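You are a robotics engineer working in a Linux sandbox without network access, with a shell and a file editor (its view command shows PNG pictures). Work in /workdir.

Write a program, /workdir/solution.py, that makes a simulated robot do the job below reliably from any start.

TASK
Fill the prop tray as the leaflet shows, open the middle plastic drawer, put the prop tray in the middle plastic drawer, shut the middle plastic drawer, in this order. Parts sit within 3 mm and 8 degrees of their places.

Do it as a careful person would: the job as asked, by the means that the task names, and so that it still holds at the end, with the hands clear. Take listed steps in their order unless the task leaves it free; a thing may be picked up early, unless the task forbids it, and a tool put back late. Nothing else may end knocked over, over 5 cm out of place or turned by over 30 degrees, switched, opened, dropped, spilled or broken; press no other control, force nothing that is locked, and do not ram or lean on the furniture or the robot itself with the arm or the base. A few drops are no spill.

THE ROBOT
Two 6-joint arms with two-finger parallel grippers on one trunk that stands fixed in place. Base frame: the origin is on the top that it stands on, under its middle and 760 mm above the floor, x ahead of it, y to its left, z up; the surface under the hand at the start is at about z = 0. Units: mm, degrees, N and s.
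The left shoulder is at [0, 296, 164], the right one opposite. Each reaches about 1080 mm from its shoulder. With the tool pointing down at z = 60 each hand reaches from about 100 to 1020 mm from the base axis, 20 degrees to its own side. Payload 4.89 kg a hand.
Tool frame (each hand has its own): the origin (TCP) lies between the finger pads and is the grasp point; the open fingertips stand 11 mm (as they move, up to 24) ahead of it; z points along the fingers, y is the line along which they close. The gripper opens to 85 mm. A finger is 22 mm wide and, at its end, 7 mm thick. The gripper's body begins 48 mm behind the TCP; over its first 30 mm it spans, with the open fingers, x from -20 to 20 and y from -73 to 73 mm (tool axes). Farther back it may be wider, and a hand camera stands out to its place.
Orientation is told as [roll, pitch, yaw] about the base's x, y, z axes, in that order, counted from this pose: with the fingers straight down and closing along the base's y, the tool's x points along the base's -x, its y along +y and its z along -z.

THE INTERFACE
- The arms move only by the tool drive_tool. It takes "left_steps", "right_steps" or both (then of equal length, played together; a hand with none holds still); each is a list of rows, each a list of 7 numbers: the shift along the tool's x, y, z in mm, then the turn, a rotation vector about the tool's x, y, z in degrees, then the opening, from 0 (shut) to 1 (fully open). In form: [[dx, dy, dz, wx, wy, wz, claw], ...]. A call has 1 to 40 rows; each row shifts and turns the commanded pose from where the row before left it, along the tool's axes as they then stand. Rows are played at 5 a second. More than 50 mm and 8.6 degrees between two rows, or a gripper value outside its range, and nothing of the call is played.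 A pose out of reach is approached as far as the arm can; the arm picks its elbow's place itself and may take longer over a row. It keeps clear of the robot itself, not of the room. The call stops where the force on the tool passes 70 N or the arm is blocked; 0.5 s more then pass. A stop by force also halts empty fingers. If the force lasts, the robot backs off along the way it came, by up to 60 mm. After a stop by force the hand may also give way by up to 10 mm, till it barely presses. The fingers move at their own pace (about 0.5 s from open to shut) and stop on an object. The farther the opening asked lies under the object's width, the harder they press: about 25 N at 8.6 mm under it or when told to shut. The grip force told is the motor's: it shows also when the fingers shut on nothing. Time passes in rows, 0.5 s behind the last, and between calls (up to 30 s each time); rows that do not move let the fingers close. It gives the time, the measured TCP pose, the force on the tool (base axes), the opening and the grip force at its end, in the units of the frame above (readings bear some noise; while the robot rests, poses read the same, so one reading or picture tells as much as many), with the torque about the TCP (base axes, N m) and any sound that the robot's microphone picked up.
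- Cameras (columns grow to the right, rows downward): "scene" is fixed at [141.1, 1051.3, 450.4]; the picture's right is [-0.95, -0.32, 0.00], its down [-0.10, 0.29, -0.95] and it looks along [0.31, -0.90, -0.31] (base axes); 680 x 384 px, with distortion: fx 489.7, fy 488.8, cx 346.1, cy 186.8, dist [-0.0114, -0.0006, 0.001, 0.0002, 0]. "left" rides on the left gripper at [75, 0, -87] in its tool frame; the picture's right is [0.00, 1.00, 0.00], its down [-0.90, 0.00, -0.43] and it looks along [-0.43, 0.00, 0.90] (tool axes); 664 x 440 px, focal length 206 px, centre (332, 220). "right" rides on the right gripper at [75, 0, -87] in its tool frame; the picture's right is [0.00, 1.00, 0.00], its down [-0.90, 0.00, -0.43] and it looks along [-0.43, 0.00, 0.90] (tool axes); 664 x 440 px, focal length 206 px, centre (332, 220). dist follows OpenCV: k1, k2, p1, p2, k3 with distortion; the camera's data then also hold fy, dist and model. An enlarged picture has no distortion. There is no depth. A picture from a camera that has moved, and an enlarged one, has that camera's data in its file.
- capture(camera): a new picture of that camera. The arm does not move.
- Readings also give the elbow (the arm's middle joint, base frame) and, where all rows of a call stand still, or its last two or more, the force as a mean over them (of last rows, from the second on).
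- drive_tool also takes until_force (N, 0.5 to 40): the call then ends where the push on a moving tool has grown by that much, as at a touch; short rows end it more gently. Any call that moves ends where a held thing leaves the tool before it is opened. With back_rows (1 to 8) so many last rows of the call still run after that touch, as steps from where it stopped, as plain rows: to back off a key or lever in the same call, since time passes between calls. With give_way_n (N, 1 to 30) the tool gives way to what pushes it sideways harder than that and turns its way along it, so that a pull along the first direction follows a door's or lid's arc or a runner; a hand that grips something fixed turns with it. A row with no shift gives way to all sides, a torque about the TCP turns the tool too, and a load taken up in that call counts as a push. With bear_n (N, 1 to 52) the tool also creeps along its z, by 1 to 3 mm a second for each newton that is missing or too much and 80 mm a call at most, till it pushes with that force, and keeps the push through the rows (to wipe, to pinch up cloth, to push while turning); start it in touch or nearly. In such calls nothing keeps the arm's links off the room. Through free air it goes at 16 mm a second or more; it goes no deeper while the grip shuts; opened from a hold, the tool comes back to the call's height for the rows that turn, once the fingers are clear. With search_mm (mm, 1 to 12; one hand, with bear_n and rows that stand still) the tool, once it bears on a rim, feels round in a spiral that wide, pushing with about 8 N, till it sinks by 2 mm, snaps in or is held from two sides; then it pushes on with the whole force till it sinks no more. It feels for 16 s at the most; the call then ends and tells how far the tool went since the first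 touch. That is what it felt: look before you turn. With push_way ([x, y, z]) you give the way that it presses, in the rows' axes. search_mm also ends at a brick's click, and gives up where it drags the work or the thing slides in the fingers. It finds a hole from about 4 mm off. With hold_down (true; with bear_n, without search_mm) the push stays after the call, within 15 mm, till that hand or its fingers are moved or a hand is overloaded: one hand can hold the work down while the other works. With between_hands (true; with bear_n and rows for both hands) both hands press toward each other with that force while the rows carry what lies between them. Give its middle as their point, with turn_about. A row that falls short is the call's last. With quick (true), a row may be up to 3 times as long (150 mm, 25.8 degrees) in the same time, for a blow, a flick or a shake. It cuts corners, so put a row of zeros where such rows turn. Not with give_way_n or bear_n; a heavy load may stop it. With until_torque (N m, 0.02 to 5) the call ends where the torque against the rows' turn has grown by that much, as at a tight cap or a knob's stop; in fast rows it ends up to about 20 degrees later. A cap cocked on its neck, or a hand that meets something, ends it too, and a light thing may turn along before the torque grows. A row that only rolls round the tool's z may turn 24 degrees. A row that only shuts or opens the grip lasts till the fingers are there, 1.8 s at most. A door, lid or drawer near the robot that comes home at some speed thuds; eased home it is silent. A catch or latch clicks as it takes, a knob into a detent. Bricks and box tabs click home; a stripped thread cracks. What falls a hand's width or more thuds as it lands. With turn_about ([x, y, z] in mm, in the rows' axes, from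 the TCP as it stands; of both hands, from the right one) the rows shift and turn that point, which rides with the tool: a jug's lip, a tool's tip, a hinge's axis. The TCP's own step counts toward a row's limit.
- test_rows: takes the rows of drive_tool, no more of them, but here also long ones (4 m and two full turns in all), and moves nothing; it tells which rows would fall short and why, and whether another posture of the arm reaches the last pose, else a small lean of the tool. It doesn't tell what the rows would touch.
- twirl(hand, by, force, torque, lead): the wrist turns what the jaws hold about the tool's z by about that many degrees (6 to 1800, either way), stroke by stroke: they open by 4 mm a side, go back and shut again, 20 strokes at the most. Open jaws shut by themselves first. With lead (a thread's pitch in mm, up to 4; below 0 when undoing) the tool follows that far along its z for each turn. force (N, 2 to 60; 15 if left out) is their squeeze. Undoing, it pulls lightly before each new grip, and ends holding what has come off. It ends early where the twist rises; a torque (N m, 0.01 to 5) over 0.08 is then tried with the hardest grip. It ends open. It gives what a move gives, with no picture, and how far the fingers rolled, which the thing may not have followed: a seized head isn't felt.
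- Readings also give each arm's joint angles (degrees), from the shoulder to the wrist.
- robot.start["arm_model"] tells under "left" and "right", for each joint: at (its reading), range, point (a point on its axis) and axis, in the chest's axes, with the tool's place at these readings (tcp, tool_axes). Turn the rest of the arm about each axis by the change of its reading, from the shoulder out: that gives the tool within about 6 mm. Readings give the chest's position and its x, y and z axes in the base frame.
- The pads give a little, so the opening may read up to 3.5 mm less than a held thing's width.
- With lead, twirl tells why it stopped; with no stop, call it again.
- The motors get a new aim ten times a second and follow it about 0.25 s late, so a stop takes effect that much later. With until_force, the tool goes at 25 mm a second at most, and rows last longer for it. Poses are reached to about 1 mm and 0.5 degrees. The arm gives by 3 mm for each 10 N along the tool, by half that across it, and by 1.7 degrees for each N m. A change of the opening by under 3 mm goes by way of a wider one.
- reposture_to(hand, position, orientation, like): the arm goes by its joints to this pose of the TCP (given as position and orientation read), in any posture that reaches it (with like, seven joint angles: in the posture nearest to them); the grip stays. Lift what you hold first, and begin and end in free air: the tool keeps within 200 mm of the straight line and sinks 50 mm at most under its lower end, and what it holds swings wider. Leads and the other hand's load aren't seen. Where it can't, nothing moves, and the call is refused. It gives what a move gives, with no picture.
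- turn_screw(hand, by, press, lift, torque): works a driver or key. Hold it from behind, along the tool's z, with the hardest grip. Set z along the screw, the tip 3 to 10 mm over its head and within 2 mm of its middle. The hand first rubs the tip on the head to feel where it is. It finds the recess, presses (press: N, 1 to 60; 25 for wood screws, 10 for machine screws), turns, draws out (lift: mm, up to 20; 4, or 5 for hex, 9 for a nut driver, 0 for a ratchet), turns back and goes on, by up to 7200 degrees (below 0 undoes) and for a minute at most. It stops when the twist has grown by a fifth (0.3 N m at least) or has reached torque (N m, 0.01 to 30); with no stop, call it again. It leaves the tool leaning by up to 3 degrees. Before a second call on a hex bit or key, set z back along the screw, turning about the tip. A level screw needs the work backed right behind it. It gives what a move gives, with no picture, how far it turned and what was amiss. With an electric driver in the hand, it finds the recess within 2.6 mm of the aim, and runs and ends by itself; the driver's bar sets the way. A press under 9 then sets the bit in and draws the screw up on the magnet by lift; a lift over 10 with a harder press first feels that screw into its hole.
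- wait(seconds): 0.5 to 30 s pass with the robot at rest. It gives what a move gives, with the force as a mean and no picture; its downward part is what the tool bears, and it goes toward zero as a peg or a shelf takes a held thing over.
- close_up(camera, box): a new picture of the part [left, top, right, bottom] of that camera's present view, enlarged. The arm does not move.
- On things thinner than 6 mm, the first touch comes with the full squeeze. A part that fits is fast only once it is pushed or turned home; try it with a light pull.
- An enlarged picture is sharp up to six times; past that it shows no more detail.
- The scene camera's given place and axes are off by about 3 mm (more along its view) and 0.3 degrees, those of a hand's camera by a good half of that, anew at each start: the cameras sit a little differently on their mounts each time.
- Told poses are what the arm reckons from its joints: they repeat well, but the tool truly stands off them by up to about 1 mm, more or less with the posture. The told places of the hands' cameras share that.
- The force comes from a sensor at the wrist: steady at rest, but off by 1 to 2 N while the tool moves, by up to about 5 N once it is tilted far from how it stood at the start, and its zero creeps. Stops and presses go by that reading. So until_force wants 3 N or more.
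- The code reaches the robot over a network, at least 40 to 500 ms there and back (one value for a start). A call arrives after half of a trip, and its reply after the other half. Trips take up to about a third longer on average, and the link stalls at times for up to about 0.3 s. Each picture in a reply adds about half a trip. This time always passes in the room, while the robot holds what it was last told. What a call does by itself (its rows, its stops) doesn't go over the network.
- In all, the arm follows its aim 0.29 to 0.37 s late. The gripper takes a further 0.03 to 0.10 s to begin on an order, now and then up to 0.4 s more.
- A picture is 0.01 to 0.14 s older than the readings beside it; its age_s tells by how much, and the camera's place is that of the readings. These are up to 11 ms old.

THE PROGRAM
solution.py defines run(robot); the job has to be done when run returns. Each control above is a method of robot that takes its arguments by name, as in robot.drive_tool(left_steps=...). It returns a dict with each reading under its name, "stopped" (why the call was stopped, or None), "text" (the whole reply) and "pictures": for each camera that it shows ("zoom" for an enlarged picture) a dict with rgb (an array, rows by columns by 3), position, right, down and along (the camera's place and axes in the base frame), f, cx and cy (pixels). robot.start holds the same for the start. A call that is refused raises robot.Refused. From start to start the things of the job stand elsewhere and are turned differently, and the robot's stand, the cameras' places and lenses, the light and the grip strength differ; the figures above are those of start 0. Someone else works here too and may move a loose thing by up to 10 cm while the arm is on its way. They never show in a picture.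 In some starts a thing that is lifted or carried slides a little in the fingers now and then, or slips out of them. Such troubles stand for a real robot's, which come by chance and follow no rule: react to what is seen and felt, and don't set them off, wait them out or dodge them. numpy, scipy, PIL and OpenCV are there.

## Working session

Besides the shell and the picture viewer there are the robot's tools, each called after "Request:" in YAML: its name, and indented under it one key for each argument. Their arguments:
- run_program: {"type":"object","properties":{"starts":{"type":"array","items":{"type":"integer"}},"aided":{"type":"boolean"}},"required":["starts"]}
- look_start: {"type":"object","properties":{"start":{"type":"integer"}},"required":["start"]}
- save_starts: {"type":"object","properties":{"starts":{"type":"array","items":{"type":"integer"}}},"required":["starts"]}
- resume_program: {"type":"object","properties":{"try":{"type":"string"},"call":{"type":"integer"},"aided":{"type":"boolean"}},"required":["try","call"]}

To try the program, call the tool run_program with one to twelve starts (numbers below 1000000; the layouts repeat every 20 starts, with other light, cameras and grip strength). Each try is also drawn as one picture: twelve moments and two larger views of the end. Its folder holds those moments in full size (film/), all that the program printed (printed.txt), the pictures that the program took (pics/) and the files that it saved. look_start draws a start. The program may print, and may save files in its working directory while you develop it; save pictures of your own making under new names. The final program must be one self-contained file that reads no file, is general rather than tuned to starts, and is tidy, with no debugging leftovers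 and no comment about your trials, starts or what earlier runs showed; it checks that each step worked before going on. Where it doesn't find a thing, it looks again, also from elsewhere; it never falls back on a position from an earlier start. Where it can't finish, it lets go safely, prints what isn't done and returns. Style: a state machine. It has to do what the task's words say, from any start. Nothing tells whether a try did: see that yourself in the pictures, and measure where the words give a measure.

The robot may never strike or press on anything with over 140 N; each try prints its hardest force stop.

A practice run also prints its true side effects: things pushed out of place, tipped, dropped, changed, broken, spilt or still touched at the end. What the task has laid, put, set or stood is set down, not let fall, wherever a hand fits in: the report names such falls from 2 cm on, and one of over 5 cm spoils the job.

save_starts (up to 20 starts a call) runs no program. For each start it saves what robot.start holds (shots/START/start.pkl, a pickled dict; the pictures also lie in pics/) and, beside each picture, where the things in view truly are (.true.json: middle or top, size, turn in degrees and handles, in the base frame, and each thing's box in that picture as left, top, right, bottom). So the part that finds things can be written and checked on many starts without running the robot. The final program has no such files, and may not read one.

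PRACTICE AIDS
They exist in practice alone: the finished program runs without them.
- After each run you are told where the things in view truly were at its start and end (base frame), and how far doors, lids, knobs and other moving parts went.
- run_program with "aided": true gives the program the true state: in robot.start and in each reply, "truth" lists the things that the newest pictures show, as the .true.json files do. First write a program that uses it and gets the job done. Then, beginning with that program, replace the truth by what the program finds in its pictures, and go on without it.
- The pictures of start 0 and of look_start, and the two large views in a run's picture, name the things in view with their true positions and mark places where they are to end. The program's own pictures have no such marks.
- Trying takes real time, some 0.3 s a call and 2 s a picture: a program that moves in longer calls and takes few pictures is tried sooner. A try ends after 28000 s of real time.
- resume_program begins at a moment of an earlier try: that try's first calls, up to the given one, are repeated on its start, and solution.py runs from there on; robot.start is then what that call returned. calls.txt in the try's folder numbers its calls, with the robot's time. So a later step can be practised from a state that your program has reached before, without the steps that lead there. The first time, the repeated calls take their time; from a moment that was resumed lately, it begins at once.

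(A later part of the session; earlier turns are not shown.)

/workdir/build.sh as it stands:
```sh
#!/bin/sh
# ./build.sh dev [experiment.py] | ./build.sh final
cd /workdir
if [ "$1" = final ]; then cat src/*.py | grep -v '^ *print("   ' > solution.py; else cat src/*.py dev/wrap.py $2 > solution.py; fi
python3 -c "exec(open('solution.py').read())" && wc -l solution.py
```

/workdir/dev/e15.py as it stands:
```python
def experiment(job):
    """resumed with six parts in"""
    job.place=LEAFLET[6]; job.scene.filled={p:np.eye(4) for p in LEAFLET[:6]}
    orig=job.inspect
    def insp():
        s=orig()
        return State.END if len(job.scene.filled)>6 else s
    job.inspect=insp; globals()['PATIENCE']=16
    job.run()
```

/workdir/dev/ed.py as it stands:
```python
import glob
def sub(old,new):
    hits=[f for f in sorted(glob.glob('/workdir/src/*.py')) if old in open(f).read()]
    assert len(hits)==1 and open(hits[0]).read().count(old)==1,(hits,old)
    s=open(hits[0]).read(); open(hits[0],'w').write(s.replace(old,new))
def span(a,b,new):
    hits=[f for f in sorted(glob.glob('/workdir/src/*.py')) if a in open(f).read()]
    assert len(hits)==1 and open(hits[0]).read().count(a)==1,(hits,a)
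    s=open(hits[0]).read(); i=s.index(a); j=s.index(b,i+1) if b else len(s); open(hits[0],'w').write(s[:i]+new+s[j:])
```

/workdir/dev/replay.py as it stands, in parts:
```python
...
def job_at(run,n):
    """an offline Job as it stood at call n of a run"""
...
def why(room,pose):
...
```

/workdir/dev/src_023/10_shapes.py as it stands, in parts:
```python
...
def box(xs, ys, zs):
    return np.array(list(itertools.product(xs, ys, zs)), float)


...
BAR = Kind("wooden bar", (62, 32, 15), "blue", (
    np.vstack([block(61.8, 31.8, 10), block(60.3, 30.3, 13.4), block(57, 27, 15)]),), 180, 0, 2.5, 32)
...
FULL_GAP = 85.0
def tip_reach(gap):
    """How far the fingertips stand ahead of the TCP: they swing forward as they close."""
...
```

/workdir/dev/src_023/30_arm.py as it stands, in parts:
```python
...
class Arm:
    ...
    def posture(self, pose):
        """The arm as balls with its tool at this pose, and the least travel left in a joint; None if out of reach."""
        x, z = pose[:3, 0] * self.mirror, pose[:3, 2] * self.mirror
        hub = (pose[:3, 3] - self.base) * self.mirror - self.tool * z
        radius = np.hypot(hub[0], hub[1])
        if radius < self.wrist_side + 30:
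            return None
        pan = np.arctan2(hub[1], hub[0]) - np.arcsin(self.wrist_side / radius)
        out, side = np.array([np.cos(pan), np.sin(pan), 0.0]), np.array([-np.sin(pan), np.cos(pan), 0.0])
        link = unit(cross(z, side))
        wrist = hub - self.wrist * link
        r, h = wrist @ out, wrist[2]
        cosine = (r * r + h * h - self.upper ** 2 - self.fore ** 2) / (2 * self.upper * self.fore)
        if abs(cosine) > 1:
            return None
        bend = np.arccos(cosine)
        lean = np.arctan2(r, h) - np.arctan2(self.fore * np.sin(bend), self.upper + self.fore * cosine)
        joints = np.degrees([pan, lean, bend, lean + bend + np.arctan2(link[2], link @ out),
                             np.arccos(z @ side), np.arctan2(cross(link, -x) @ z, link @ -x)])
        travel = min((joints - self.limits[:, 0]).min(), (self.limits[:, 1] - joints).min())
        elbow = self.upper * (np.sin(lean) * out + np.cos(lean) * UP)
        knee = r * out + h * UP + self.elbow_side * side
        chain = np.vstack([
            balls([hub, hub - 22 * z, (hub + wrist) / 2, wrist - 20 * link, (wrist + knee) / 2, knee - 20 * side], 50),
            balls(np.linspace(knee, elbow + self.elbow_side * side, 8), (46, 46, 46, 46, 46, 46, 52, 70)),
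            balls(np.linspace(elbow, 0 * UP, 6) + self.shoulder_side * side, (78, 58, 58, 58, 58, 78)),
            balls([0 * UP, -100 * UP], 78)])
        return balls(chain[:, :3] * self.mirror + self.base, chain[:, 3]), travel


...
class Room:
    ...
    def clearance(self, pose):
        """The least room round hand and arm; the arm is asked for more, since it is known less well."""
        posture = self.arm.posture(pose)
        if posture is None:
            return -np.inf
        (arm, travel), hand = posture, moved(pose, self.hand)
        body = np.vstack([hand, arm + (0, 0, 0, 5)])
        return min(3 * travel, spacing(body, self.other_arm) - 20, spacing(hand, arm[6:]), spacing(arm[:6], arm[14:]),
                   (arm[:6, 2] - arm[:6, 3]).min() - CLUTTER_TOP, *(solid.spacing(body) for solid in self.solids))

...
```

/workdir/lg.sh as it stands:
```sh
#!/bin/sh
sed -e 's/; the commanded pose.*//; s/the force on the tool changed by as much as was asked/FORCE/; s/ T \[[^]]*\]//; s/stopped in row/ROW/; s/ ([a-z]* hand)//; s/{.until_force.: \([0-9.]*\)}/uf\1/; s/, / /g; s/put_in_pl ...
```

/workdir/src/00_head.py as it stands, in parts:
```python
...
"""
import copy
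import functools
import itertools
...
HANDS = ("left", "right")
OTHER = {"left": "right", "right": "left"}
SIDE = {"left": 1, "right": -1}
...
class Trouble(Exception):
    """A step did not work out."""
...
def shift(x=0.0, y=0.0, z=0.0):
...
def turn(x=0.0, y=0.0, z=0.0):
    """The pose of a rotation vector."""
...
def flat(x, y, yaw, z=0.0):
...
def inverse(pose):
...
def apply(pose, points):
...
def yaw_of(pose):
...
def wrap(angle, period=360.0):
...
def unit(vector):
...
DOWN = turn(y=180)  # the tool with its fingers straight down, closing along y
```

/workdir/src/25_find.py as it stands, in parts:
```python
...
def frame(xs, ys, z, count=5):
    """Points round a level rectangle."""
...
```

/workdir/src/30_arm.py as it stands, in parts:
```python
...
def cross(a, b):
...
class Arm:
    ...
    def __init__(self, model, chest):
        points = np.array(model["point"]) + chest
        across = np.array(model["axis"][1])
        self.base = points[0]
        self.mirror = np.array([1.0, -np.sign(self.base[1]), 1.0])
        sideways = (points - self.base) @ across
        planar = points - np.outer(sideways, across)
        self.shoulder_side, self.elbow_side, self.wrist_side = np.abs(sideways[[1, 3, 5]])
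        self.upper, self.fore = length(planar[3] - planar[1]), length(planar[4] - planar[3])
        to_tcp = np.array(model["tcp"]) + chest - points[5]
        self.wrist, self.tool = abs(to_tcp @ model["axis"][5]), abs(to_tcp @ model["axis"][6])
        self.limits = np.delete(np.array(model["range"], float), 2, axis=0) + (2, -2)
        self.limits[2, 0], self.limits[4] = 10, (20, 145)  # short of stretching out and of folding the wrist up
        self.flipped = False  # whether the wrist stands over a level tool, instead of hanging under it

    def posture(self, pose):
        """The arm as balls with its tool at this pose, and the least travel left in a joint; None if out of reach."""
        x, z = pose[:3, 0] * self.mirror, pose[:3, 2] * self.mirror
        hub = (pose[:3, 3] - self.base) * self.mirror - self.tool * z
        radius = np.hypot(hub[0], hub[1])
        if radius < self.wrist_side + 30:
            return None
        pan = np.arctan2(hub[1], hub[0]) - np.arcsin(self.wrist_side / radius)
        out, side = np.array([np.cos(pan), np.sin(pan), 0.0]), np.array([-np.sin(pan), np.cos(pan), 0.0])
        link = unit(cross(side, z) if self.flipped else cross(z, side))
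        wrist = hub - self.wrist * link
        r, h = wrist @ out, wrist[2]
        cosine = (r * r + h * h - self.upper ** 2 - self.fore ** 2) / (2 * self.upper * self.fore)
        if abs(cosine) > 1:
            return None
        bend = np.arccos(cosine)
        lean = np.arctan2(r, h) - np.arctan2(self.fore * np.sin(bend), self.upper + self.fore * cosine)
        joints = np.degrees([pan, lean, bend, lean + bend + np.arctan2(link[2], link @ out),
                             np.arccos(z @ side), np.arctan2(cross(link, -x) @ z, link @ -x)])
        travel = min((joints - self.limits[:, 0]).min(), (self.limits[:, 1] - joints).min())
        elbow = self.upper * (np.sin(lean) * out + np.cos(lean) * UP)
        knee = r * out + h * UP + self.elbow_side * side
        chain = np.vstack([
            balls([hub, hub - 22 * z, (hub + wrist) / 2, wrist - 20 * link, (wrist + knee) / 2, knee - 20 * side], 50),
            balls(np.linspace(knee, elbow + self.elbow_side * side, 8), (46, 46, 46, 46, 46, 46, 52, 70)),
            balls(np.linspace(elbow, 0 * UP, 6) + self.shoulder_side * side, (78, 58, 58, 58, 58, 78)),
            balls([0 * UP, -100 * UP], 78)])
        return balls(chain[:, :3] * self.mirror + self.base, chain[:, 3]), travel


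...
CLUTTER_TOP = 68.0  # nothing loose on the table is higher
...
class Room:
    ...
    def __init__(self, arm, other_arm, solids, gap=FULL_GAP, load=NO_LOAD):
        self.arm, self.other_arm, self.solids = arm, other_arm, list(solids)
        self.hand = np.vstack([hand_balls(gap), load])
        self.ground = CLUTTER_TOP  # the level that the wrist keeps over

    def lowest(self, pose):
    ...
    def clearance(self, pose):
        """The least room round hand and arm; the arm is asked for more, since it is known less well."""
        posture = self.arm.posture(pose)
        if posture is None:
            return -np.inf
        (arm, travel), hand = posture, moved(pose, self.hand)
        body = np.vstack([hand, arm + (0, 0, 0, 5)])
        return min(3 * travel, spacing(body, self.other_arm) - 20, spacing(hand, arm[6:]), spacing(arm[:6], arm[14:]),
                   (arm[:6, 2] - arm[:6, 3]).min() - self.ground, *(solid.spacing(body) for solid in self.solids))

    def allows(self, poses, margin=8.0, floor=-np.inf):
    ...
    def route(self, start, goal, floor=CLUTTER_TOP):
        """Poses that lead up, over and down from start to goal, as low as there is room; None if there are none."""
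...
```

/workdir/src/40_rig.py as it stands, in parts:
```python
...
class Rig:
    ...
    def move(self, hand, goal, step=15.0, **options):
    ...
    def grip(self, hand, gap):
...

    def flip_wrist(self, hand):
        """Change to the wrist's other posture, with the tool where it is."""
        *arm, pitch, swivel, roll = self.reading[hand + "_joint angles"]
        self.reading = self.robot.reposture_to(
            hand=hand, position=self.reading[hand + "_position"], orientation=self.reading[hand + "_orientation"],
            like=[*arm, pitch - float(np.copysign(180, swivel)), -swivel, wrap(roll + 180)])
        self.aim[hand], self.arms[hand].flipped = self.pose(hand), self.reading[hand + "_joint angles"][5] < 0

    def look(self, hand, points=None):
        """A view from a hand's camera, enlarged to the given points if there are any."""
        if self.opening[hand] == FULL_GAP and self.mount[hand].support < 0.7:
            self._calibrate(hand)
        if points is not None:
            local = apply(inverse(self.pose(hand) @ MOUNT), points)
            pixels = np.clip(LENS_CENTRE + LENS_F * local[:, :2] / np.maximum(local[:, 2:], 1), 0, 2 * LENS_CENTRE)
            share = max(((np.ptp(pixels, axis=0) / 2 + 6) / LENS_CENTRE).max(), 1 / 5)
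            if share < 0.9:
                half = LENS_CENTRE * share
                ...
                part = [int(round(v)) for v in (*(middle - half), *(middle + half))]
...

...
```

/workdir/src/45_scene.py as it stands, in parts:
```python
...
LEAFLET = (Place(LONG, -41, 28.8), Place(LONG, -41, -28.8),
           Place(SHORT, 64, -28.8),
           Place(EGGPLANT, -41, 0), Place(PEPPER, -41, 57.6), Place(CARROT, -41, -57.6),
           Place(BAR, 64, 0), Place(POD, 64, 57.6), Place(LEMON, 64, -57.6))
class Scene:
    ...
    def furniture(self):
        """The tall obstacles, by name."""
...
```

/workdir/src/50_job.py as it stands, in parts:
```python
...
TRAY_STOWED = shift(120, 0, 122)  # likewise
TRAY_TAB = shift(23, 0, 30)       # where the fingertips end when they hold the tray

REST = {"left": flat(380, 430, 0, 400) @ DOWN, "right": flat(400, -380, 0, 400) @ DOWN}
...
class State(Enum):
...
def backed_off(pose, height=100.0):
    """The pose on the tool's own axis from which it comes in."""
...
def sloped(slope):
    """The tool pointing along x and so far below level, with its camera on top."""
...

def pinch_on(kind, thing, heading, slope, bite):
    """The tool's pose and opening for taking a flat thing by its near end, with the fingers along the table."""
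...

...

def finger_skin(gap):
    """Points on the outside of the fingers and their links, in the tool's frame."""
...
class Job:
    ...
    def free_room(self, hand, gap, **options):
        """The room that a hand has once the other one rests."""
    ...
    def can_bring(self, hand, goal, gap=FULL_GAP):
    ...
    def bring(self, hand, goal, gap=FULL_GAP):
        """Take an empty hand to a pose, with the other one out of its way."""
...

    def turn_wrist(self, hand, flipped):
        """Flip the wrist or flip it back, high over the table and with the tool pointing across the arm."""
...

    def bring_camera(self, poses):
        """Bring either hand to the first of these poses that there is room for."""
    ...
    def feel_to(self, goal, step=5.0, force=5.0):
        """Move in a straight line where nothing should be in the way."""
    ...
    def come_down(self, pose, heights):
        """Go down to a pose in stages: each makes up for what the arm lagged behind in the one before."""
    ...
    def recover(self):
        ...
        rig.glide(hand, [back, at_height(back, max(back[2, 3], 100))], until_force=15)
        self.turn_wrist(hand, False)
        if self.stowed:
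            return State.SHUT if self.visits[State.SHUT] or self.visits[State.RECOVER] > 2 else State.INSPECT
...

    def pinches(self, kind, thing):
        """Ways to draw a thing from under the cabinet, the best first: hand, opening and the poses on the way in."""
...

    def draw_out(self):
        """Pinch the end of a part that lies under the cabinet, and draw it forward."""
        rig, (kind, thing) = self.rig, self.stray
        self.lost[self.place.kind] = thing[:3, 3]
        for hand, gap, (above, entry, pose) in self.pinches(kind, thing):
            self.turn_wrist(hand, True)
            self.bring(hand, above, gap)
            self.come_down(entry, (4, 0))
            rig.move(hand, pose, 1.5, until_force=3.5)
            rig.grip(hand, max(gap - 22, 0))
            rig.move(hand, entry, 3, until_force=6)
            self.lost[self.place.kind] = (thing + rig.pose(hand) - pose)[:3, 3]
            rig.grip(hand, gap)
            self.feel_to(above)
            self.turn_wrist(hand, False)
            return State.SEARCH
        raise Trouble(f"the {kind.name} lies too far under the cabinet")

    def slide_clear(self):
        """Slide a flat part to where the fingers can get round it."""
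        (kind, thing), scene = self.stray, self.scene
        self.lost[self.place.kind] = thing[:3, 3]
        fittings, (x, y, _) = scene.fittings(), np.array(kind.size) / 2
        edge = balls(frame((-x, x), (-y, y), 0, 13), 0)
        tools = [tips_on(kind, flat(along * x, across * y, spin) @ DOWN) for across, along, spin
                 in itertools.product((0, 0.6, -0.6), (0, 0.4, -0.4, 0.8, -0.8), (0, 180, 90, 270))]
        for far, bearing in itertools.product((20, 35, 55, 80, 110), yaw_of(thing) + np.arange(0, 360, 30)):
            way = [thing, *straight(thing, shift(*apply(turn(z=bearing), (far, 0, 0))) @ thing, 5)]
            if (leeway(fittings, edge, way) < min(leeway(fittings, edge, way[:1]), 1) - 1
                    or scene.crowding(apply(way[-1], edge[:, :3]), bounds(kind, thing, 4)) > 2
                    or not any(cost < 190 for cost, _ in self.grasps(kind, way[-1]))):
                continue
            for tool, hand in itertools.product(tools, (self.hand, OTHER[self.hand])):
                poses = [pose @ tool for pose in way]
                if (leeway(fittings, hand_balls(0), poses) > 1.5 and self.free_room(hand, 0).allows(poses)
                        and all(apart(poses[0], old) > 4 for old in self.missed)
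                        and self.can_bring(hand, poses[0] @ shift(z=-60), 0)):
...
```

```bash
cd /workdir && cat runs/027_start32/log.txt | head -40
```

```text
551.1 [4.3, 4.5, 0.0, 80.8, -20.5, -40.4, 78.1]
   right_position: [582.2, -61.2, 480.3]
right_orientation: [-79.8, -0.3, 144.9]
right_contact_force: [-3.9, -0.4, -2.6]
right_wrist_torque: [0.23, -0.31, -0.46]
right_finger_gap: 85.0
right_grasp_force: 0.1
right_joint angles: [4.3, 4.5, 0.0, 80.8, -20.5, -40.4, 78.1]
right_elbow: [92.9, -409.9, 587.9]
chest position: [-0.0, 0.0, 163.9]
chest axes: [[1.0, 0.0, 0.0], [0.0, 1.0, 0.0], [0.0, 0.0, 1.0]]
552.3 [4.3, 4.4, 0.0, 84.0, -17.4, -40.4, 78.2]
   right_position: [582.6, -61.4, 460.0]
right_orientation: [-79.9, -0.3, 145.0]
right_contact_force: [-4.0, -0.2, -1.5]
right_wrist_torque: [0.11, -0.19, -0.46]
right_finger_gap: 85.0
right_grasp_force: 0.0
right_joint angles: [4.3, 4.4, 0.0, 84.0, -17.4, -40.4, 78.2]
right_elbow: [92.0, -411.1, 588.0]
chest position: [-0.0, 0.0, 163.9]
chest axes: [[1.0, 0.0, 0.0], [0.0, 1.0, 0.0], [0.0, 0.0, 1.0]]
554.5 [4.4, 4.5, 0.0, 80.8, -20.5, -40.6, 138.0]
   ght_position: [582.5, -61.3, 480.7]
right_orientation: [-70.1, -58.6, 127.7]
right_contact_force: [-3.9, -0.3, -1.7]
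right_wrist_torque: [0.12, -0.22, -0.51]
right_finger_gap: 85.0
right_grasp_force: 0.0
right_joint angles: [4.4, 4.5, 0.0, 80.8, -20.5, -40.6, 138.0]
right_elbow: [93.1, -409.9, 588.0]
chest position: [-0.0, 0.0, 163.9]
chest axes: [[1.0, 0.0, 0.0], [0.0, 1.0, 0.0], [0.0, 0.0, 1.0]]
557.9 [4.4, 4.4, 0.0, 81.0, -20.3, -40.6, 18.5]
   
right_position: [582.2, -61.3, 480.4]
right_orientation: [-70.6, 58.1, 161.4]
right_contact_force: [-3.1, 0.2, -1.6]
right_wrist_torque: [0.11, -0.19, -0.43]
right_finger_gap: 85.0
```

```bash
cd /workdir && cat > dev/t45.py <<'E'
exec(open('/workdir/dev/replay.py').read())
j,V=job_at('024_start32',26); sc=j.scene; C=sc.cabinet
print(list(sc.furniture()))
for h in HANDS:
  r=j.free_room(h,46)
  for slope in (35,38,40,42,45):
    for y in (6,-40):
      print(h,slope,y,why(r,C@shift(16.5,y,11)@sloped(slope)@shift(z=-tip_reach(46))))
E
python3 dev/t45.py
```

```text
['post', 'mast', 'foot', 'leaflet', 'cabinet', 'handle', 'low_handle', 'top_handle']
left 35 6 {'travel': 0, 'other': 160, 'self': 72, 'low': -53, 'solids': [353, 91, 144, 149, 2, 18, 32, 87]}
left 35 -40 {'travel': 2, 'other': 146, 'self': 71, 'low': -53, 'solids': [310, 76, 132, 186, 2, 21, 34, 87]}
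left 38 6 {'travel': 0, 'other': 148, 'self': 73, 'low': -38, 'solids': [353, 92, 147, 149, 2, 11, 30, 82]}
left 38 -40 {'travel': 2, 'other': 133, 'self': 72, 'low': -38, 'solids': [311, 77, 135, 186, 2, 15, 31, 82]}
left 40 6 {'travel': 0, 'other': 141, 'self': 73, 'low': -29, 'solids': [354, 92, 149, 149, 1, 6, 29, 80]}
left 40 -40 {'travel': 3, 'other': 125, 'self': 72, 'low': -28, 'solids': [310, 77, 137, 186, 1, 10, 29, 80]}
left 42 6 {'travel': 1, 'other': 133, 'self': 73, 'low': -19, 'solids': [355, 92, 150, 149, 1, 2, 28, 79]}
left 42 -40 {'travel': 3, 'other': 118, 'self': 72, 'low': -18, 'solids': [310, 78, 139, 186, 1, 6, 28, 79]}
left 45 6 {'travel': 1, 'other': 124, 'self': 73, 'low': -4, 'solids': [355, 93, 152, 150, 0, -3, 23, 77]}
left 45 -40 {'travel': 3, 'other': 107, 'self': 72, 'low': -4, 'solids': [310, 79, 140, 187, 0, 0, 23, 77]}
right 35 6 {'travel': 21, 'other': 403, 'self': 57, 'low': -43, 'solids': [97, 175, 177, 326, 2, 18, 32, 87]}
right 35 -40 {'travel': 17, 'other': 401, 'self': 54, 'low': -46, 'solids': [97, 174, 177, 368, 2, 21, 34, 87]}
right 38 6 {'travel': 22, 'other': 402, 'self': 59, 'low': -27, 'solids': [97, 174, 177, 329, 2, 11, 30, 82]}
right 38 -40 {'travel': 18, 'other': 401, 'self': 58, 'low': -30, 'solids': [97, 174, 177, 372, 2, 15, 31, 82]}
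right 40 6 {'travel': 23, 'other': 402, 'self': 60, 'low': -17, 'solids': [97, 174, 177, 332, 1, 6, 29, 80]}
right 40 -40 {'travel': 18, 'other': 400, 'self': 61, 'low': -21, 'solids': [97, 174, 177, 374, 1, 10, 29, 80]}
right 42 6 {'travel': 23, 'other': 402, 'self': 61, 'low': -8, 'solids': [97, 174, 177, 334, 1, 2, 28, 79]}
right 42 -40 {'travel': 19, 'other': 400, 'self': 64, 'low': -11, 'solids': [97, 174, 177, 377, 1, 6, 28, 79]}
right 45 6 {'travel': 24, 'other': 401, 'self': 63, 'low': 7, 'solids': [97, 174, 177, 338, 0, -3, 23, 77]}
right 45 -40 {'travel': 19, 'other': 400, 'self': 66, 'low': 3, 'solids': [97, 174, 177, 381, 0, 0, 23, 77]}
```

```bash
cd /workdir && cp -r src dev/src_027 && python3 - <<'E'
exec(open('dev/ed.py').read())
sub("import copy\n","")
sub("        self.flipped = False  # whether the wrist stands over a level tool, instead of hanging under it\n","")
sub("link = unit(cross(side, z) if self.flipped else cross(z, side))","link = unit(cross(z, side))")
sub("        self.ground = CLUTTER_TOP  # the level that the wrist keeps over\n","")
sub("- self.ground,","- CLUTTER_TOP,")
span("    def flip_wrist(self, hand):","    def look(self, hand","")
span("    def turn_wrist(self, hand, flipped):","    def bring_camera","")
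sub("        self.turn_wrist(hand, False)\n        if self.stowed:","        if self.stowed:")
span("def pinch_on(","def finger_skin","")
span("    def pinches(self, kind, thing):","    def slide_clear",'''    def draw_out(self):
        """Pinch the end of a part under the cabinet and draw it forward.

        If only a corner is in reach, push that aside instead, so that the end comes round.
        """
        rig, (kind, thing), cabinet = self.rig, self.stray, self.scene.cabinet
        self.lost[self.place.kind] = thing[:3, 3]
        local, (x, y, _) = inverse(cabinet) @ thing, np.array(kind.size) / 2
        edge, corners = (apply(local, frame((-x, x), (-y, y), 0, count)) for count in (60, 2))
        end = np.sort(corners[:, 0])[1]
        depth = min(end + 14, UNDER_REACH)
        sides = edge[edge[:, 0] < depth + 5, 1]
        if not len(sides):
            raise Trouble(f"the {kind.name} lies too far under the cabinet")
        gap, caught = min(max(np.ptp(sides), kind.width) + 12, FULL_GAP), depth > end + 3
        pose = cabinet @ shift(depth, sides.min() + np.ptp(sides) / 2, 11) @ sloped(43) @ shift(z=-tip_reach(gap))
        way = (-65, 0, 1) if caught else (0, -np.clip(wrap(yaw_of(local), 180), -45, 45), 0)
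        entry, goal = (shift(*cabinet[:3, :3] @ step) @ pose for step in ((-30, 0, 1), way))
        for hand in (self.hand, OTHER[self.hand]):
            if self.free_room(hand, gap).allows([entry, pose, goal], -8) and self.can_bring(hand, backed_off(entry), gap):
                break
        else:
            raise Trouble(f"the {kind.name} cannot be got at")
        print("   draw", caught, round(end, 1), round(gap), np.round(way))
        self.bring(hand, backed_off(entry), gap)
        self.come_down(entry, (5, 0))
        rig.move(hand, pose, 1.5, until_force=4)
        if caught:
            rig.grip(hand, gap - 22)
        rig.move(hand, goal, 2, until_force=8)
        rig.grip(hand, gap)
        self.lost[self.place.kind] = (thing + rig.pose(hand) - pose)[:3, 3]
        self.feel_to(backed_off(rig.aim[hand]), force=10)
        return State.SEARCH

''')
sub('''TRAY_TAB = shift(23, 0, 30) ''','''UNDER_REACH = 16.0                # likewise: how far fingertips on the table get under its front
TRAY_TAB = shift(23, 0, 30) ''')
E
./build.sh dev dev/e15.py
```

```text
1922 solution.py
```

Request:
resume_program:
  try: "022_start32"
  call: 225
  aided: true

```text
start 32: the program ran to its end; ended at 510 s after 26 calls; force stops 0; side effects: none; picture: runs/028_start32/film.png
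truly, at the start (base frame, mm): prop tray middle [203.0, -91.0, 28.0], turned -132.0 degrees; long divider middle [435.0, -10.0, 22.0], turned -91.0 degrees; long divider middle [480.0, -11.0, 22.0], turned -91.0 degrees; short divider middle [525.0, -11.0, 22.0], turned -91.0 degrees; toy carrot middle [296.0, -373.0, 20.0], turned -12.0 degrees; toy eggplant middle [214.0, -474.0, 16.0], turned 57.0 degrees; toy pepper middle [537.0, -382.0, 22.0], turned -110.0 degrees; toy lemon middle [472.0, -570.0, 25.0], turned 34.0 degrees; flat wooden bar middle [649.0, -392.0, 8.0], turned 5.0 degrees; coffee pod middle [342.0, -480.0, 22.0], turned -53.0 degrees; toy carrot middle [217.0, 200.0, 20.0], turned -159.0 degrees; toy eggplant middle [425.0, 295.0, 16.0], turned -176.0 degrees; toy lemon middle [295.0, 299.0, 25.0], turned 64.0 degrees; coffee pod middle [418.0, 129.0, 22.0], turned 89.0 degrees; middle plastic drawer middle [741.0, -487.0, 136.0], slid to 0.0 (shut 0.0, open 210.0); middle plastic drawer inside top [704.0, -457.0, 122.0], turned -128.0 degrees
truly, at the end (base frame, mm): prop tray middle [201.0, -95.0, 28.0], turned -132.0 degrees; long divider middle [207.0, -46.0, 14.0], turned -132.0 degrees; long divider middle [250.0, -83.0, 14.0], turned -132.0 degrees; toy carrot middle [296.0, -373.0, 20.0], turned -12.0 degrees; toy eggplant middle [214.0, -474.0, 16.0], turned 57.0 degrees; toy pepper middle [271.0, -104.0, 26.0], turned -132.0 degrees; toy lemon middle [472.0, -570.0, 25.0], turned 34.0 degrees; flat wooden bar middle [649.0, -392.0, 8.0], turned 5.0 degrees; coffee pod middle [342.0, -480.0, 22.0], turned -53.0 degrees; toy carrot middle [186.0, -27.0, 24.0], turned -132.0 degrees; toy eggplant middle [228.0, -66.0, 20.0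], turned -132.0 degrees; toy lemon middle [295.0, 299.0, 25.0], turned 64.0 degrees; coffee pod middle [418.0, 129.0, 22.0], turned 89.0 degrees; middle plastic drawer middle [741.0, -487.0, 136.0], slid to 0.0 (shut 0.0, open 210.0); middle plastic drawer inside top [704.0, -457.0, 122.0], turned -128.0 degrees; marker middle [431.0, -372.0, 9.0], turned -124.0 degrees
truly, parts that move: middle plastic drawer slides from 0 (shut) to 210 (open) mm: 0 at the start, 0 to 0 on the way, 0 at the end; top plastic drawer slides from 0 (shut) to 210 (open) mm: 0 at the start, 0 to 0 on the way, 0 at the end
PICK: no wooden bar is in sight and in reach
CRASH ValueError('all the input array dimensions except for the concatenation axis must match exactly, but along dimension 1, the array at index 0 has size
```

```bash
cd /workdir && ./lg.sh 028_start32 | grep -v '^     off' | sed -n 42,130p | sed 's/experiment\///'
```

```text
   stray [(0.76 15 np.float64(651.6) np.float64(-393.0) np.float64(7.5))]
   state PICK
   state DRAW_OUT
Traceback (most recent call last):
  File "solution.py" line 1909 in run
    globals().get('experiment' Job.run)(spy.job)
    ~~~~~~~~~~~~~~~~~~~~~~~~~~~~~~~~~~~~^^^^^^^^^
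  File "solution.py" line 1922 in experiment
    job.run()
    ~~~~~~~^^
  File "solution.py" line 1138 in run
    state = steps[state]()
  File "solution.py" line 1748 in draw_out
    edge corners = (apply(local frame((-x x) (-y y) 0 count)) for count in (60 2))
    ^^^^^^^^^^^^^
  File "solution.py" line 1748 in <genexpr>
    edge corners = (apply(local frame((-x x) (-y y) 0 count)) for count in (60 2))
                                  ~~~~~^^^^^^^^^^^^^^^^^^^^^^^^^^^^
  File "solution.py" line 446 in frame
    return np.vstack([box(np.linspace(*xs count) ys (z,)) box(xs np.linspace(*ys count)[1:-1] (z,))])
           ~~~~~~~~~^^^^^^^^^^^^^^^^^^^^^^^^^^^^^^^^^^^^^^^^^^^^^^^^^^^^^^^^^^^^^^^^^^^^^^^^^^^^^^^^^^^^^^^^
ValueError: all the input array dimensions except for the concatenation axis must match exactly but along dimension 1 the array at index 0 has size 3 and the array at index 1 has size 0
  cpu 5.831323801
```

```bash
cd /workdir && python3 - <<'E'
exec(open('dev/ed.py').read())
sub("    return np.array(list(itertools.product(xs, ys, zs)), float)\n","    return np.array(list(itertools.product(xs, ys, zs)), float).reshape(-1, 3)\n")
E
cat > dev/t45.py <<'E'
exec(open('/workdir/dev/replay.py').read())
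j,V=job_at('024_start32',26); sc=j.scene; C=sc.cabinet; j.place=LEAFLET[6]
for T in (flat(651.6,-393,5.3,7.5),C@flat(33,-30,3,7.5)):
    j.stray=BAR,T; print(j.draw_out(),j.lost[BAR])
E
python3 dev/t45.py | grep -v '  off' && ./build.sh dev dev/e15.py
```

```text
   draw False 29.9 44 [  0. -43.   0.]
1922 solution.pyTraceback (most recent call last):
  File "/workdir/dev/t45.py", line 4, in <module>
    j.stray=BAR,T; print(j.draw_out(),j.lost[BAR])
                         ~~~~~~~~~~^^
  File "/workdir/src/50_job.py", line 764, in draw_out
    self.bring(hand, backed_off(entry), gap)
    ~~~~~~~~~~^^^^^^^^^^^^^^^^^^^^^^^^^^^^^^
  File "/workdir/src/50_job.py", line 187, in bring
    self.rig.grip(hand, gap)
    ~~~~~~~~~~~~~^^^^^^^^^^^
  File "/workdir/src/40_rig.py", line 72, in grip
    self.rest(hand)
    ~~~~~~~~~^^^^^^
  File "/workdir/src/40_rig.py", line 68, in rest
    self.follow(hand, [self.aim[hand]] * rows, **options)
    ~~~~~~~~~~~^^^^^^^^^^^^^^^^^^^^^^^^^^^^^^^^^^^^^^^^^^
  File "/workdir/src/40_rig.py", line 31, in follow
    self.reading = self.robot.drive_tool(**{hand + "_steps": rows[first:first + 40]}, **options)
                   ^^^^^^^^^^^^^^^^^^^^^
AttributeError: 'Fake' object has no attribute 'drive_tool'
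```

Request:
resume_program:
  try: "022_start32"
  call: 225
  aided: true

```text
start 32: the program ran to its end; ended at 716 s after 97 calls; force stops 0; side effects: none; picture: runs/029_start32/film.png
truly, at the start (base frame, mm): prop tray middle [203.0, -91.0, 28.0], turned -132.0 degrees; long divider middle [435.0, -10.0, 22.0], turned -91.0 degrees; long divider middle [480.0, -11.0, 22.0], turned -91.0 degrees; short divider middle [525.0, -11.0, 22.0], turned -91.0 degrees; toy carrot middle [296.0, -373.0, 20.0], turned -12.0 degrees; toy eggplant middle [214.0, -474.0, 16.0], turned 57.0 degrees; toy pepper middle [537.0, -382.0, 22.0], turned -110.0 degrees; toy lemon middle [472.0, -570.0, 25.0], turned 34.0 degrees; flat wooden bar middle [649.0, -392.0, 8.0], turned 5.0 degrees; coffee pod middle [342.0, -480.0, 22.0], turned -53.0 degrees; toy carrot middle [217.0, 200.0, 20.0], turned -159.0 degrees; toy eggplant middle [425.0, 295.0, 16.0], turned -176.0 degrees; toy lemon middle [295.0, 299.0, 25.0], turned 64.0 degrees; coffee pod middle [418.0, 129.0, 22.0], turned 89.0 degrees; middle plastic drawer middle [741.0, -487.0, 136.0], slid to 0.0 (shut 0.0, open 210.0); middle plastic drawer inside top [704.0, -457.0, 122.0], turned -128.0 degrees
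truly, at the end (base frame, mm): prop tray middle [201.0, -95.0, 28.0], turned -132.0 degrees; long divider middle [207.0, -46.0, 14.0], turned -132.0 degrees; long divider middle [250.0, -83.0, 14.0], turned -132.0 degrees; short divider middle [137.0, -124.0, 14.0], turned -132.0 degrees; toy carrot middle [296.0, -373.0, 20.0], turned -12.0 degrees; toy eggplant middle [214.0, -474.0, 16.0], turned 57.0 degrees; toy pepper middle [271.0, -104.0, 26.0], turned -132.0 degrees; toy lemon middle [472.0, -570.0, 25.0], turned 34.0 degrees; flat wooden bar middle [646.0, -410.0, 8.0], turned 21.0 degrees; coffee pod middle [342.0, -480.0, 22.0], turned -53.0 degrees; toy carrot middle [186.0, -27.0, 24.0], turned -132.0 degrees; toy eggplant middle [228.0, -66.0, 20.0], turned -132.0 degrees; toy lemon middle [295.0, 299.0, 25.0], turned 64.0 degrees; coffee pod middle [418.0, 129.0, 22.0], turned 89.0 degrees; middle plastic drawer middle [741.0, -487.0, 136.0], slid to 0.0 (shut 0.0, open 210.0); middle plastic drawer inside top [704.0, -457.0, 122.0], turned -128.0 degrees
truly, parts that move: middle plastic drawer slides from 0 (shut) to 210 (open) mm: 0 at the start, 0 to 0 on the way, 0 at the end; top plastic drawer slides from 0 (shut) to 210 (open) mm: 0 at the start, 0 to 0 on the way, 0 at the end
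PICK: no wooden bar is in sight and in reach
PICK: no wooden bar is in sight and in reach
PICK: no wooden bar is in sight and in reach
Not done: the wooden bar is not in its place; the coffee pod is not in its place; the lemon is not in its place; the tray is not in the drawer
```

```bash
cd /workdir && ./lg.sh 029_start32 | grep -v '^     off' | sed -n 42,130p | sed 's/experiment\///'
```

```text
   stray [(0.76 15 np.float64(650.9) np.float64(-393.2) np.float64(7.5))]
   state PICK
   state DRAW_OUT
   draw False 29.6 44 [  0. -44.   0.]
#27 515.1 draw_out/bring/grip r n2  [484.8 -317.1 126.2] [0.0 55.1 156.8] F [-2.0 -0.6 -3.4] gap 44.5 0.0 
#28 517.4 draw_out/bring/travel r n7  [527.2 -309.3 100.0] [0.3 47.1 142.2] F [-1.8 -0.5 -2.6] gap 44.5 0.1 
#29 522.5 draw_out/come_down/feel_to r n21 uf5.0 [588.6 -357.6 33.5] [0.2 47.1 142.2] F [-1.6 -0.5 -2.1] gap 44.5 0.1 
#30 523.7 draw_out/come_down/feel_to r n2 uf5.0 [588.1 -357.7 27.3] [0.2 47.1 142.2] F [-1.8 -1.4 -2.2] gap 44.5 0.0 
#31 528.8 draw_out r n21 uf4 [612.0 -375.9 25.4] [0.2 47.1 142.2] F [-1.6 -1.0 -2.8] gap 44.5 0.0 
#32 534.1 draw_out r n22 uf8 [585.0 -410.4 25.7] [0.2 47.1 142.2] F [-2.1 -0.6 -3.0] gap 44.5 0.1 
#33 535.4 draw_out/grip r n2  [585.1 -410.2 25.8] [0.2 47.1 142.2] F [-2.2 -0.7 -2.7] gap 44.5 0.1 
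#34 540.6 draw_out/feel_to r n22 uf10 [522.5 -362.1 98.7] [0.2 47.1 142.2] F [-0.9 -0.8 -2.2] gap 44.5 0.0 
   state SEARCH
#35 547.0 search/bring_camera/bring/park/travel r n27  [400.5 -381.2 399.5] [-0.1 -0.2 0.0] F [-0.1 0.5 -1.1] gap 44.5 0.0 
#36 553.6 search/bring_camera/bring/travel l n29  [554.5 -259.5 126.2] [-0.1 55.0 111.6] F [0.2 1.0 -0.1] gap 85.0 0.2 
#37 pic search ('flat wooden bar' [646.0 -410.0 8.0] 21.0 0)
#38 563.0 search/bring_camera/bring/travel l n40  [493.4 -308.3 125.9] [47.2 30.1 -157.4] F [0.0 0.6 -0.1] gap 85.0 0.2 
#39 565.5 search/bring_camera/bring/travel l n8  [482.0 -315.9 125.9] [0.1 54.8 141.9] F [0.5 0.6 -0.8] gap 85.0 0.0 
#40 pic search
#41 574.4 search/bring_camera/bring/park/travel l n38  [382.2 430.0 399.1] [-0.1 -0.1 -0.1] F [0.6 0.3 -0.1] gap 85.0 0.0 
#42 575.9 search/bring_camera/bring/grip r n2  [400.6 -381.2 399.5] [-0.1 -0.2 0.0] F [-0.6 -0.1 -1.1] gap 85.0 0.0 
#43 582.8 search/bring_camera/bring/travel r n30  [457.6 -356.2 126.3] [-0.3 54.6 156.9] F [-2.0 -1.1 -2.7] gap 85.0 0.0 
#44 pic search
   stray [(0.06 15 np.float64(482.6) np.float64(-276.1) np.float64(7.5))]
   state SURVEY
#45 591.9 survey/park/travel r n30  [400.0 -379.6 399.2] [0.0 0.1 0.0] F [-0.9 -0.3 -0.7] gap 85.0 0.1 
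#46 594.6 survey/bring/travel l n9  [339.7 240.0 400.5] [0.0 -0.1 -0.1] F [0.3 0.2 0.2] gap 85.0 0.1 
#47 pic survey
#48 597.7 survey/bring/travel l n9  [559.6 214.8 400.0] [-0.1 0.0 -0.1] F [0.4 0.3 0.4] gap 85.0 0.1 
#49 pic survey ('prop leaflet' [674.0 308.0 133.0] -106.0 0)
#50 600.9 survey/bring/travel l n9  [420.0 130.1 400.1] [0.2 -0.1 -45.4] F [0.8 0.3 0.3] gap 85.0 0.0 
#51 pic survey
#52 604.9 survey/bring/travel l n14  [619.9 300.0 400.1] [0.0 0.1 39.8] F [0.0 -0.3 -0.4] gap 85.0 0.0 
#53 pic survey
#54 608.4 survey/bring/park/travel l n11  [380.4 430.0 399.2] [-0.2 -0.3 -0.2] F [0.6 -0.1 0.6] gap 85.0 0.0 
#55 610.7 survey/bring/travel r n7  [340.2 -240.4 400.4] [0.0 0.1 0.0] F [-0.3 -0.4 -0.8] gap 85.0 0.1 
#56 pic survey
#57 613.8 survey/bring/travel r n9  [560.0 -214.5 399.9] [0.0 0.2 0.0] F [0.0 0.1 -0.5] gap 85.0 0.0 
#58 pic survey
#59 616.9 survey/bring/travel r n9  [419.8 -130.1 400.9] [-0.1 -0.2 44.8] F [0.5 0.8 -0.7] gap 85.0 0.1 
#60 pic survey
#61 621.0 survey/bring/travel r n14  [620.2 -299.6 399.0] [-0.1 0.3 -40.0] F [-1.4 1.2 0.4] gap 85.0 0.1 
#62 pic survey
   state INSPECT
#63 628.1 insp/inspect/go_over_tray/bring/travel r n18  [233.8 -125.9 159.7] [0.0 0.0 -40.0] F [-0.4 0.1 -0.9] gap 85.0 0.1 
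#64 pic insp/inspect/locate_tray
   tray [-1.24  0.65  0.06  1.    0.94]
   sits long divider [ 0.06 -0.06 -0.    1.  ]
   sits long divider [ 0.02  0.73 -0.1   1.  ]
   sits short divider [-0.05  0.51 -0.31  0.98]
   sits eggplant [ 0.62 -0.07 -0.21  1.  ]
   sits pepper [ 0.5  -0.    0.13  0.95]
   sits carrot [0.11 1.19 0.16 0.99]
   state PICK
PICK: no wooden bar is in sight and in reach
   state RECOVER
#65 630.0 recover/grip r n2  [234.0 -125.9 159.7] [-0.1 0.0 -40.0] F [-0.4 -0.2 -0.7] gap 85.0 0.1 
#66 632.6 recover/glide r n7 uf15 [233.9 -125.9 199.8] [-0.1 0.0 -39.9] F [-0.3 1.2 -0.7] gap 85.0 0.0 
   state SEARCH
#67 636.1 search/bring_camera/bring/park/travel r n13  [400.9 -379.9 399.4] [0.0 -0.3 0.3] F [-0.5 0.8 0.3] gap 85.0 0.0 
#68 642.4 search/bring_camera/bring/travel l n27  [539.6 -214.1 126.3] [-0.3 54.9 111.4] F [0.0 1.2 0.1] gap 85.0 0.0 
#69 pic search ('marker' [541.0 -155.0 9.0] -7.0 0)
#70 649.1 search/bring_camera/bring/park/travel l n27  [380.9 429.8 399.9] [-0.1 0.1 0.0] F [0.6 -0.2 -0.2] gap 85.0 0.1 
#71 655.6 search/bring_camera/bring/travel r n28  [465.8 -269.7 126.0] [0.1 55.0 142.3] F [-1.9 -1.7 -2.5] gap 85.0 0.0 
#72 pic search
#73 658.3 search/bring_camera/bring/travel r n7  [442.8 -311.0 126.4] [0.1 55.1 157.0] F [-1.3 -0.5 -3.5] gap 85.0 0.1 
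#74 pic search
   stray [(0.06 15 np.float64(469.7) np.float64(-222.8) np.float64(7.5))]
   state SURVEY
#75 667.5 survey/park/travel r n30  [400.9 -379.6 400.2] [0.1 0.2 0.3] F [-0.9 0.1 -1.0] gap 85.0 0.1 
#76 670.1 survey/bring/travel l n9  [339.3 240.6 400.0] [0.0 0.1 0.0] F [0.5 0.4 -0.1] gap 85.0 0.0 
#77 pic survey
#78 673.3 survey/bring/travel l n9  [560.4 215.0 400.1] [0.0 0.1 0.0] F [0.5 -0.3 -0.2] gap 85.0 0.1 
#79 pic survey
#80 676.8 survey/bring/travel l n11  [399.2 420.5 399.9] [0.0 0.2 45.0] F [0.8 0.2 0.0] gap 85.0 0.0 
#81 pic survey ('marker cap' [403.0 -413.0 10.0] -124.0 0)
#82 681.7 survey/bring/travel l n18  [659.8 109.9 399.5] [-0.2 0.0 -70.1] F [0.5 0.5 -0.3] gap 85.0 0.0 
#83 pic survey
#84 686.1 survey/bring/park/travel l n16  [380.1 429.5 399.8] [0.1 0.0 0.0] F [0.7 0.0 0.3] gap 85.0 0.0 
#85 688.4 survey/bring/travel r n7  [339.4 -240.2 400.3] [0.1 0.2 0.3] F [0.0 0.0 -0.8] gap 85.0 0.0 
#86 pic survey
#87 691.5 survey/bring/travel r n9  [560.0 -214.7 400.4] [0.1 0.2 0.3] F [-0.6 0.0 0.1] gap 85.0 0.0 
#88 pic survey
#89 694.9 survey/bring/travel r n11  [400.3 -420.0 400.1] [0.1 0.2 -45.0] F [-0.3 -0.1 -0.8] gap 85.0 0.1 
#90 pic survey
#91 699.8 survey/bring/travel r n18  [659.3 -109.3 400.4] [0.0 0.2 70.0] F [-0.1 0.8 -0.3] gap 85.0 0.1 
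#92 pic survey
   state INSPECT
#93 707.0 insp/inspect/go_over_tray/bring/travel r n18  [215.0 -55.0 160.2] [0.0 0.2 69.9] F [0.4 0.5 -0.1] gap 85.0 0.0 
```

```bash
cd /workdir && python3 - <<'E'
exec(open('dev/ed.py').read())
sub("# short of stretching out and of folding the wrist up\n","# short of stretching out and of folding the wrist up\n        self.flipped = False  # whether the wrist stands over a level tool, instead of hanging under it\n")
sub("link = unit(cross(z, side))","link = unit(cross(side, z) if self.flipped else cross(z, side))")
sub("    def look(self, hand",'''    def reposture(self, hand, goal, flipped):
        """Go to a pose by the joints, with the wrist flipped or not."""
        orientation = Rotation.from_matrix((goal @ DOWN)[:3, :3]).as_euler("xyz", degrees=True)
        self.reading = self.robot.reposture_to(hand=hand, position=goal[:3, 3].tolist(), orientation=orientation.tolist(),
                                               like=[0, 0, 0, 90, *((-20, -40) if flipped else (90, 50)), 0])
        self.aim[hand], self.arms[hand].flipped = self.pose(hand), self.reading[hand + "_joint angles"][5] < 0

    def look(self, hand''')
sub("    def bring_camera",'''    def turn_wrist(self, hand, flipped):
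        """Flip the wrist or flip it back, high over the table and with the tool pointing across the arm."""
        side = SIDE[hand]
        ends = {False: flat(520, 100 * side, 0, 420) @ turn(x=-40 * side) @ DOWN,
                True: flat(580, 60 * side, -55 * side, 480) @ sloped(10)}
        if self.rig.arms[hand].flipped != flipped:
            self.bring(hand, ends[not flipped])
            self.rig.reposture(hand, ends[flipped], flipped)
        if self.rig.arms[hand].flipped != flipped:
            raise Trouble("the wrist has not turned over")

    def bring_camera''')
sub("        if self.stowed:\n            return State.SHUT if self.visits","        self.turn_wrist(hand, False)\n        if self.stowed:\n            return State.SHUT if self.visits")
sub('''UNDER_REACH = 16.0                # likewise: how far fingertips on the table get under its front
''','')
span("    def draw_out(self):","    def slide_clear",'''    def draw_out(self):
        """Pinch the end of a part under the cabinet and draw it forward.  The flatter the fingers, the deeper they get."""
        rig, (kind, thing), cabinet = self.rig, self.stray, self.scene.cabinet
        self.lost[self.place.kind] = thing[:3, 3]
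        x, y, _ = np.array(kind.size) / 2
        edge, corners = (apply(inverse(cabinet) @ thing, frame((-x, x), (-y, y), 0, count)) for count in (60, 2))
        end = np.sort(corners[:, 0])[1]
        if end > 34:
            raise Trouble(f"the {kind.name} lies too far under the cabinet")
        slope, depth, pull = (20, min(end + 10, 31.5), 38) if end > 10 else (43, min(end + 14, 15), 70)
        sides = edge[edge[:, 0] < depth + 8, 1]
        gap = min(np.ptp(sides) + 7, FULL_GAP)
        pose, steep = (cabinet @ shift(depth, sides.min() + np.ptp(sides) / 2, 12) @ sloped(angle) @ shift(z=-tip_reach(gap))
                       for angle in (slope, 43))
        out = shift(*-pull * cabinet[:3, 0])
        hand = max(HANDS, key=lambda hand: self.free_room(hand, gap).clearance(out @ steep))
        print("   draw", hand, slope, round(end, 1), round(gap))
        self.turn_wrist(hand, slope < 40)
        self.bring(hand, shift(z=70) @ out @ pose @ shift(z=-40), gap)
        self.come_down(out @ pose, (5, 0.5))
        rig.move(hand, pose, 1.2, until_force=5)
        rig.grip(hand, kind.width - 6)
        rig.move(hand, shift(z=2) @ out @ pose, 2, until_force=15)
        self.lost[self.place.kind] = (thing + rig.pose(hand) - pose)[:3, 3]
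        rig.grip(hand, gap)
        self.feel_to(shift(z=70) @ out @ pose @ shift(z=-40), force=10)
        self.turn_wrist(hand, False)
        return State.SEARCH

''')
E
cat > dev/t45.py <<'E'
exec(open('/workdir/dev/replay.py').read())
j,V=job_at('024_start32',26); sc=j.scene; C=sc.cabinet; j.place=LEAFLET[6]
for hand in HANDS:
    side=SIDE[hand]
    ends = {False: flat(520, 100 * side, 0, 420) @ turn(x=-40 * side) @ DOWN, True: flat(580, 60 * side, -55 * side, 480) @ sloped(10)}
    r=j.free_room(hand,85); print(hand,len(r.route(REST[hand],ends[False]) or []), r.clearance(C@shift(-7,8,12)@sloped(43)@shift(z=-20)))
    j.rig.arms[hand].flipped=True
    P=C@shift(31.5,8,12)@sloped(20)@shift(z=-20); A=shift(z=70)@shift(*-38*C[:3,0])@P@shift(z=-40)
    r=j.free_room(hand,58); print(len(r.route(ends[True],A) or []),why(r,A),why(r,P), len(j.free_room(hand,85).route(A,ends[True]) or []))
    j.rig.arms[hand].flipped=False
E
python3 dev/t45.py;  ./build.sh dev dev/e15.py
```

```text
left 14 -14.173382576674229
18 {'travel': 43, 'other': 63, 'self': 71, 'low': 67, 'solids': [345, 73, 201, 197, 57, 79, 40, 107]} {'travel': 20, 'other': 120, 'self': 72, 'low': -16, 'solids': [349, 90, 130, 172, 1, 43, 34, 111]} 18
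right 12 -1.4072787338641604
29 {'travel': 6, 'other': 330, 'self': 2, 'low': 67, 'solids': [97, 179, 181, 278, 57, 79, 40, 83]} {'travel': 14, 'other': 390, 'self': 23, 'low': -16, 'solids': [97, 175, 177, 305, 1, 32, 34, 53]} 29
1935 solution.py
```

Request:
resume_program:
  try: "022_start32"
  call: 225
  aided: true

```text
start 32: the program ran to its end; ended at 740 s after 87 calls; force stops 0; side effects: none; picture: runs/030_start32/film.png
truly, at the start (base frame, mm): prop tray middle [203.0, -91.0, 28.0], turned -132.0 degrees; long divider middle [435.0, -10.0, 22.0], turned -91.0 degrees; long divider middle [480.0, -11.0, 22.0], turned -91.0 degrees; short divider middle [525.0, -11.0, 22.0], turned -91.0 degrees; toy carrot middle [296.0, -373.0, 20.0], turned -12.0 degrees; toy eggplant middle [214.0, -474.0, 16.0], turned 57.0 degrees; toy pepper middle [537.0, -382.0, 22.0], turned -110.0 degrees; toy lemon middle [472.0, -570.0, 25.0], turned 34.0 degrees; flat wooden bar middle [649.0, -392.0, 8.0], turned 5.0 degrees; coffee pod middle [342.0, -480.0, 22.0], turned -53.0 degrees; toy carrot middle [217.0, 200.0, 20.0], turned -159.0 degrees; toy eggplant middle [425.0, 295.0, 16.0], turned -176.0 degrees; toy lemon middle [295.0, 299.0, 25.0], turned 64.0 degrees; coffee pod middle [418.0, 129.0, 22.0], turned 89.0 degrees; middle plastic drawer middle [741.0, -487.0, 136.0], slid to 0.0 (shut 0.0, open 210.0); middle plastic drawer inside top [704.0, -457.0, 122.0], turned -128.0 degrees
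truly, at the end (base frame, mm): prop tray middle [201.0, -95.0, 28.0], turned -132.0 degrees; long divider middle [207.0, -46.0, 14.0], turned -132.0 degrees; long divider middle [250.0, -83.0, 14.0], turned -132.0 degrees; short divider middle [137.0, -124.0, 14.0], turned -132.0 degrees; toy carrot middle [296.0, -373.0, 20.0], turned -12.0 degrees; toy eggplant middle [214.0, -474.0, 16.0], turned 57.0 degrees; toy pepper middle [271.0, -104.0, 26.0], turned -132.0 degrees; toy lemon middle [472.0, -570.0, 25.0], turned 34.0 degrees; flat wooden bar middle [649.0, -392.0, 8.0], turned 5.0 degrees; coffee pod middle [342.0, -480.0, 22.0], turned -53.0 degrees; toy carrot middle [186.0, -27.0, 24.0], turned -132.0 degrees; toy eggplant middle [228.0, -66.0, 20.0], turned -132.0 degrees; toy lemon middle [295.0, 299.0, 25.0], turned 64.0 degrees; coffee pod middle [418.0, 129.0, 22.0], turned 89.0 degrees; middle plastic drawer middle [741.0, -487.0, 136.0], slid to 0.0 (shut 0.0, open 210.0); middle plastic drawer inside top [704.0, -457.0, 122.0], turned -128.0 degrees
truly, parts that move: middle plastic drawer slides from 0 (shut) to 210 (open) mm: 0 at the start, 0 to 0 on the way, 0 at the end; top plastic drawer slides from 0 (shut) to 210 (open) mm: 0 at the start, 0 to 0 on the way, 0 at the end
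PICK: no wooden bar is in sight and in reach
DRAW_OUT: stopped in row 1 (right hand): the force on the tool changed by as much as was asked; the commanded pose now lies on the row's line, as far along as the tool got
DRAW_OUT: stopped in row 1 (right hand): the force on the tool changed by as much as was asked; the commanded pose now lies on the row's line, as far along as the tool got
DRAW_OUT: stopped in row 1 (right hand): the force on the tool changed by as much as was asked; the commanded pose now lies on the row's line, as far along as the tool got
Not done: the wooden bar is not in its place; the coffee pod is not in its place; the lemon is not in its place; the tray is not in the drawer
```

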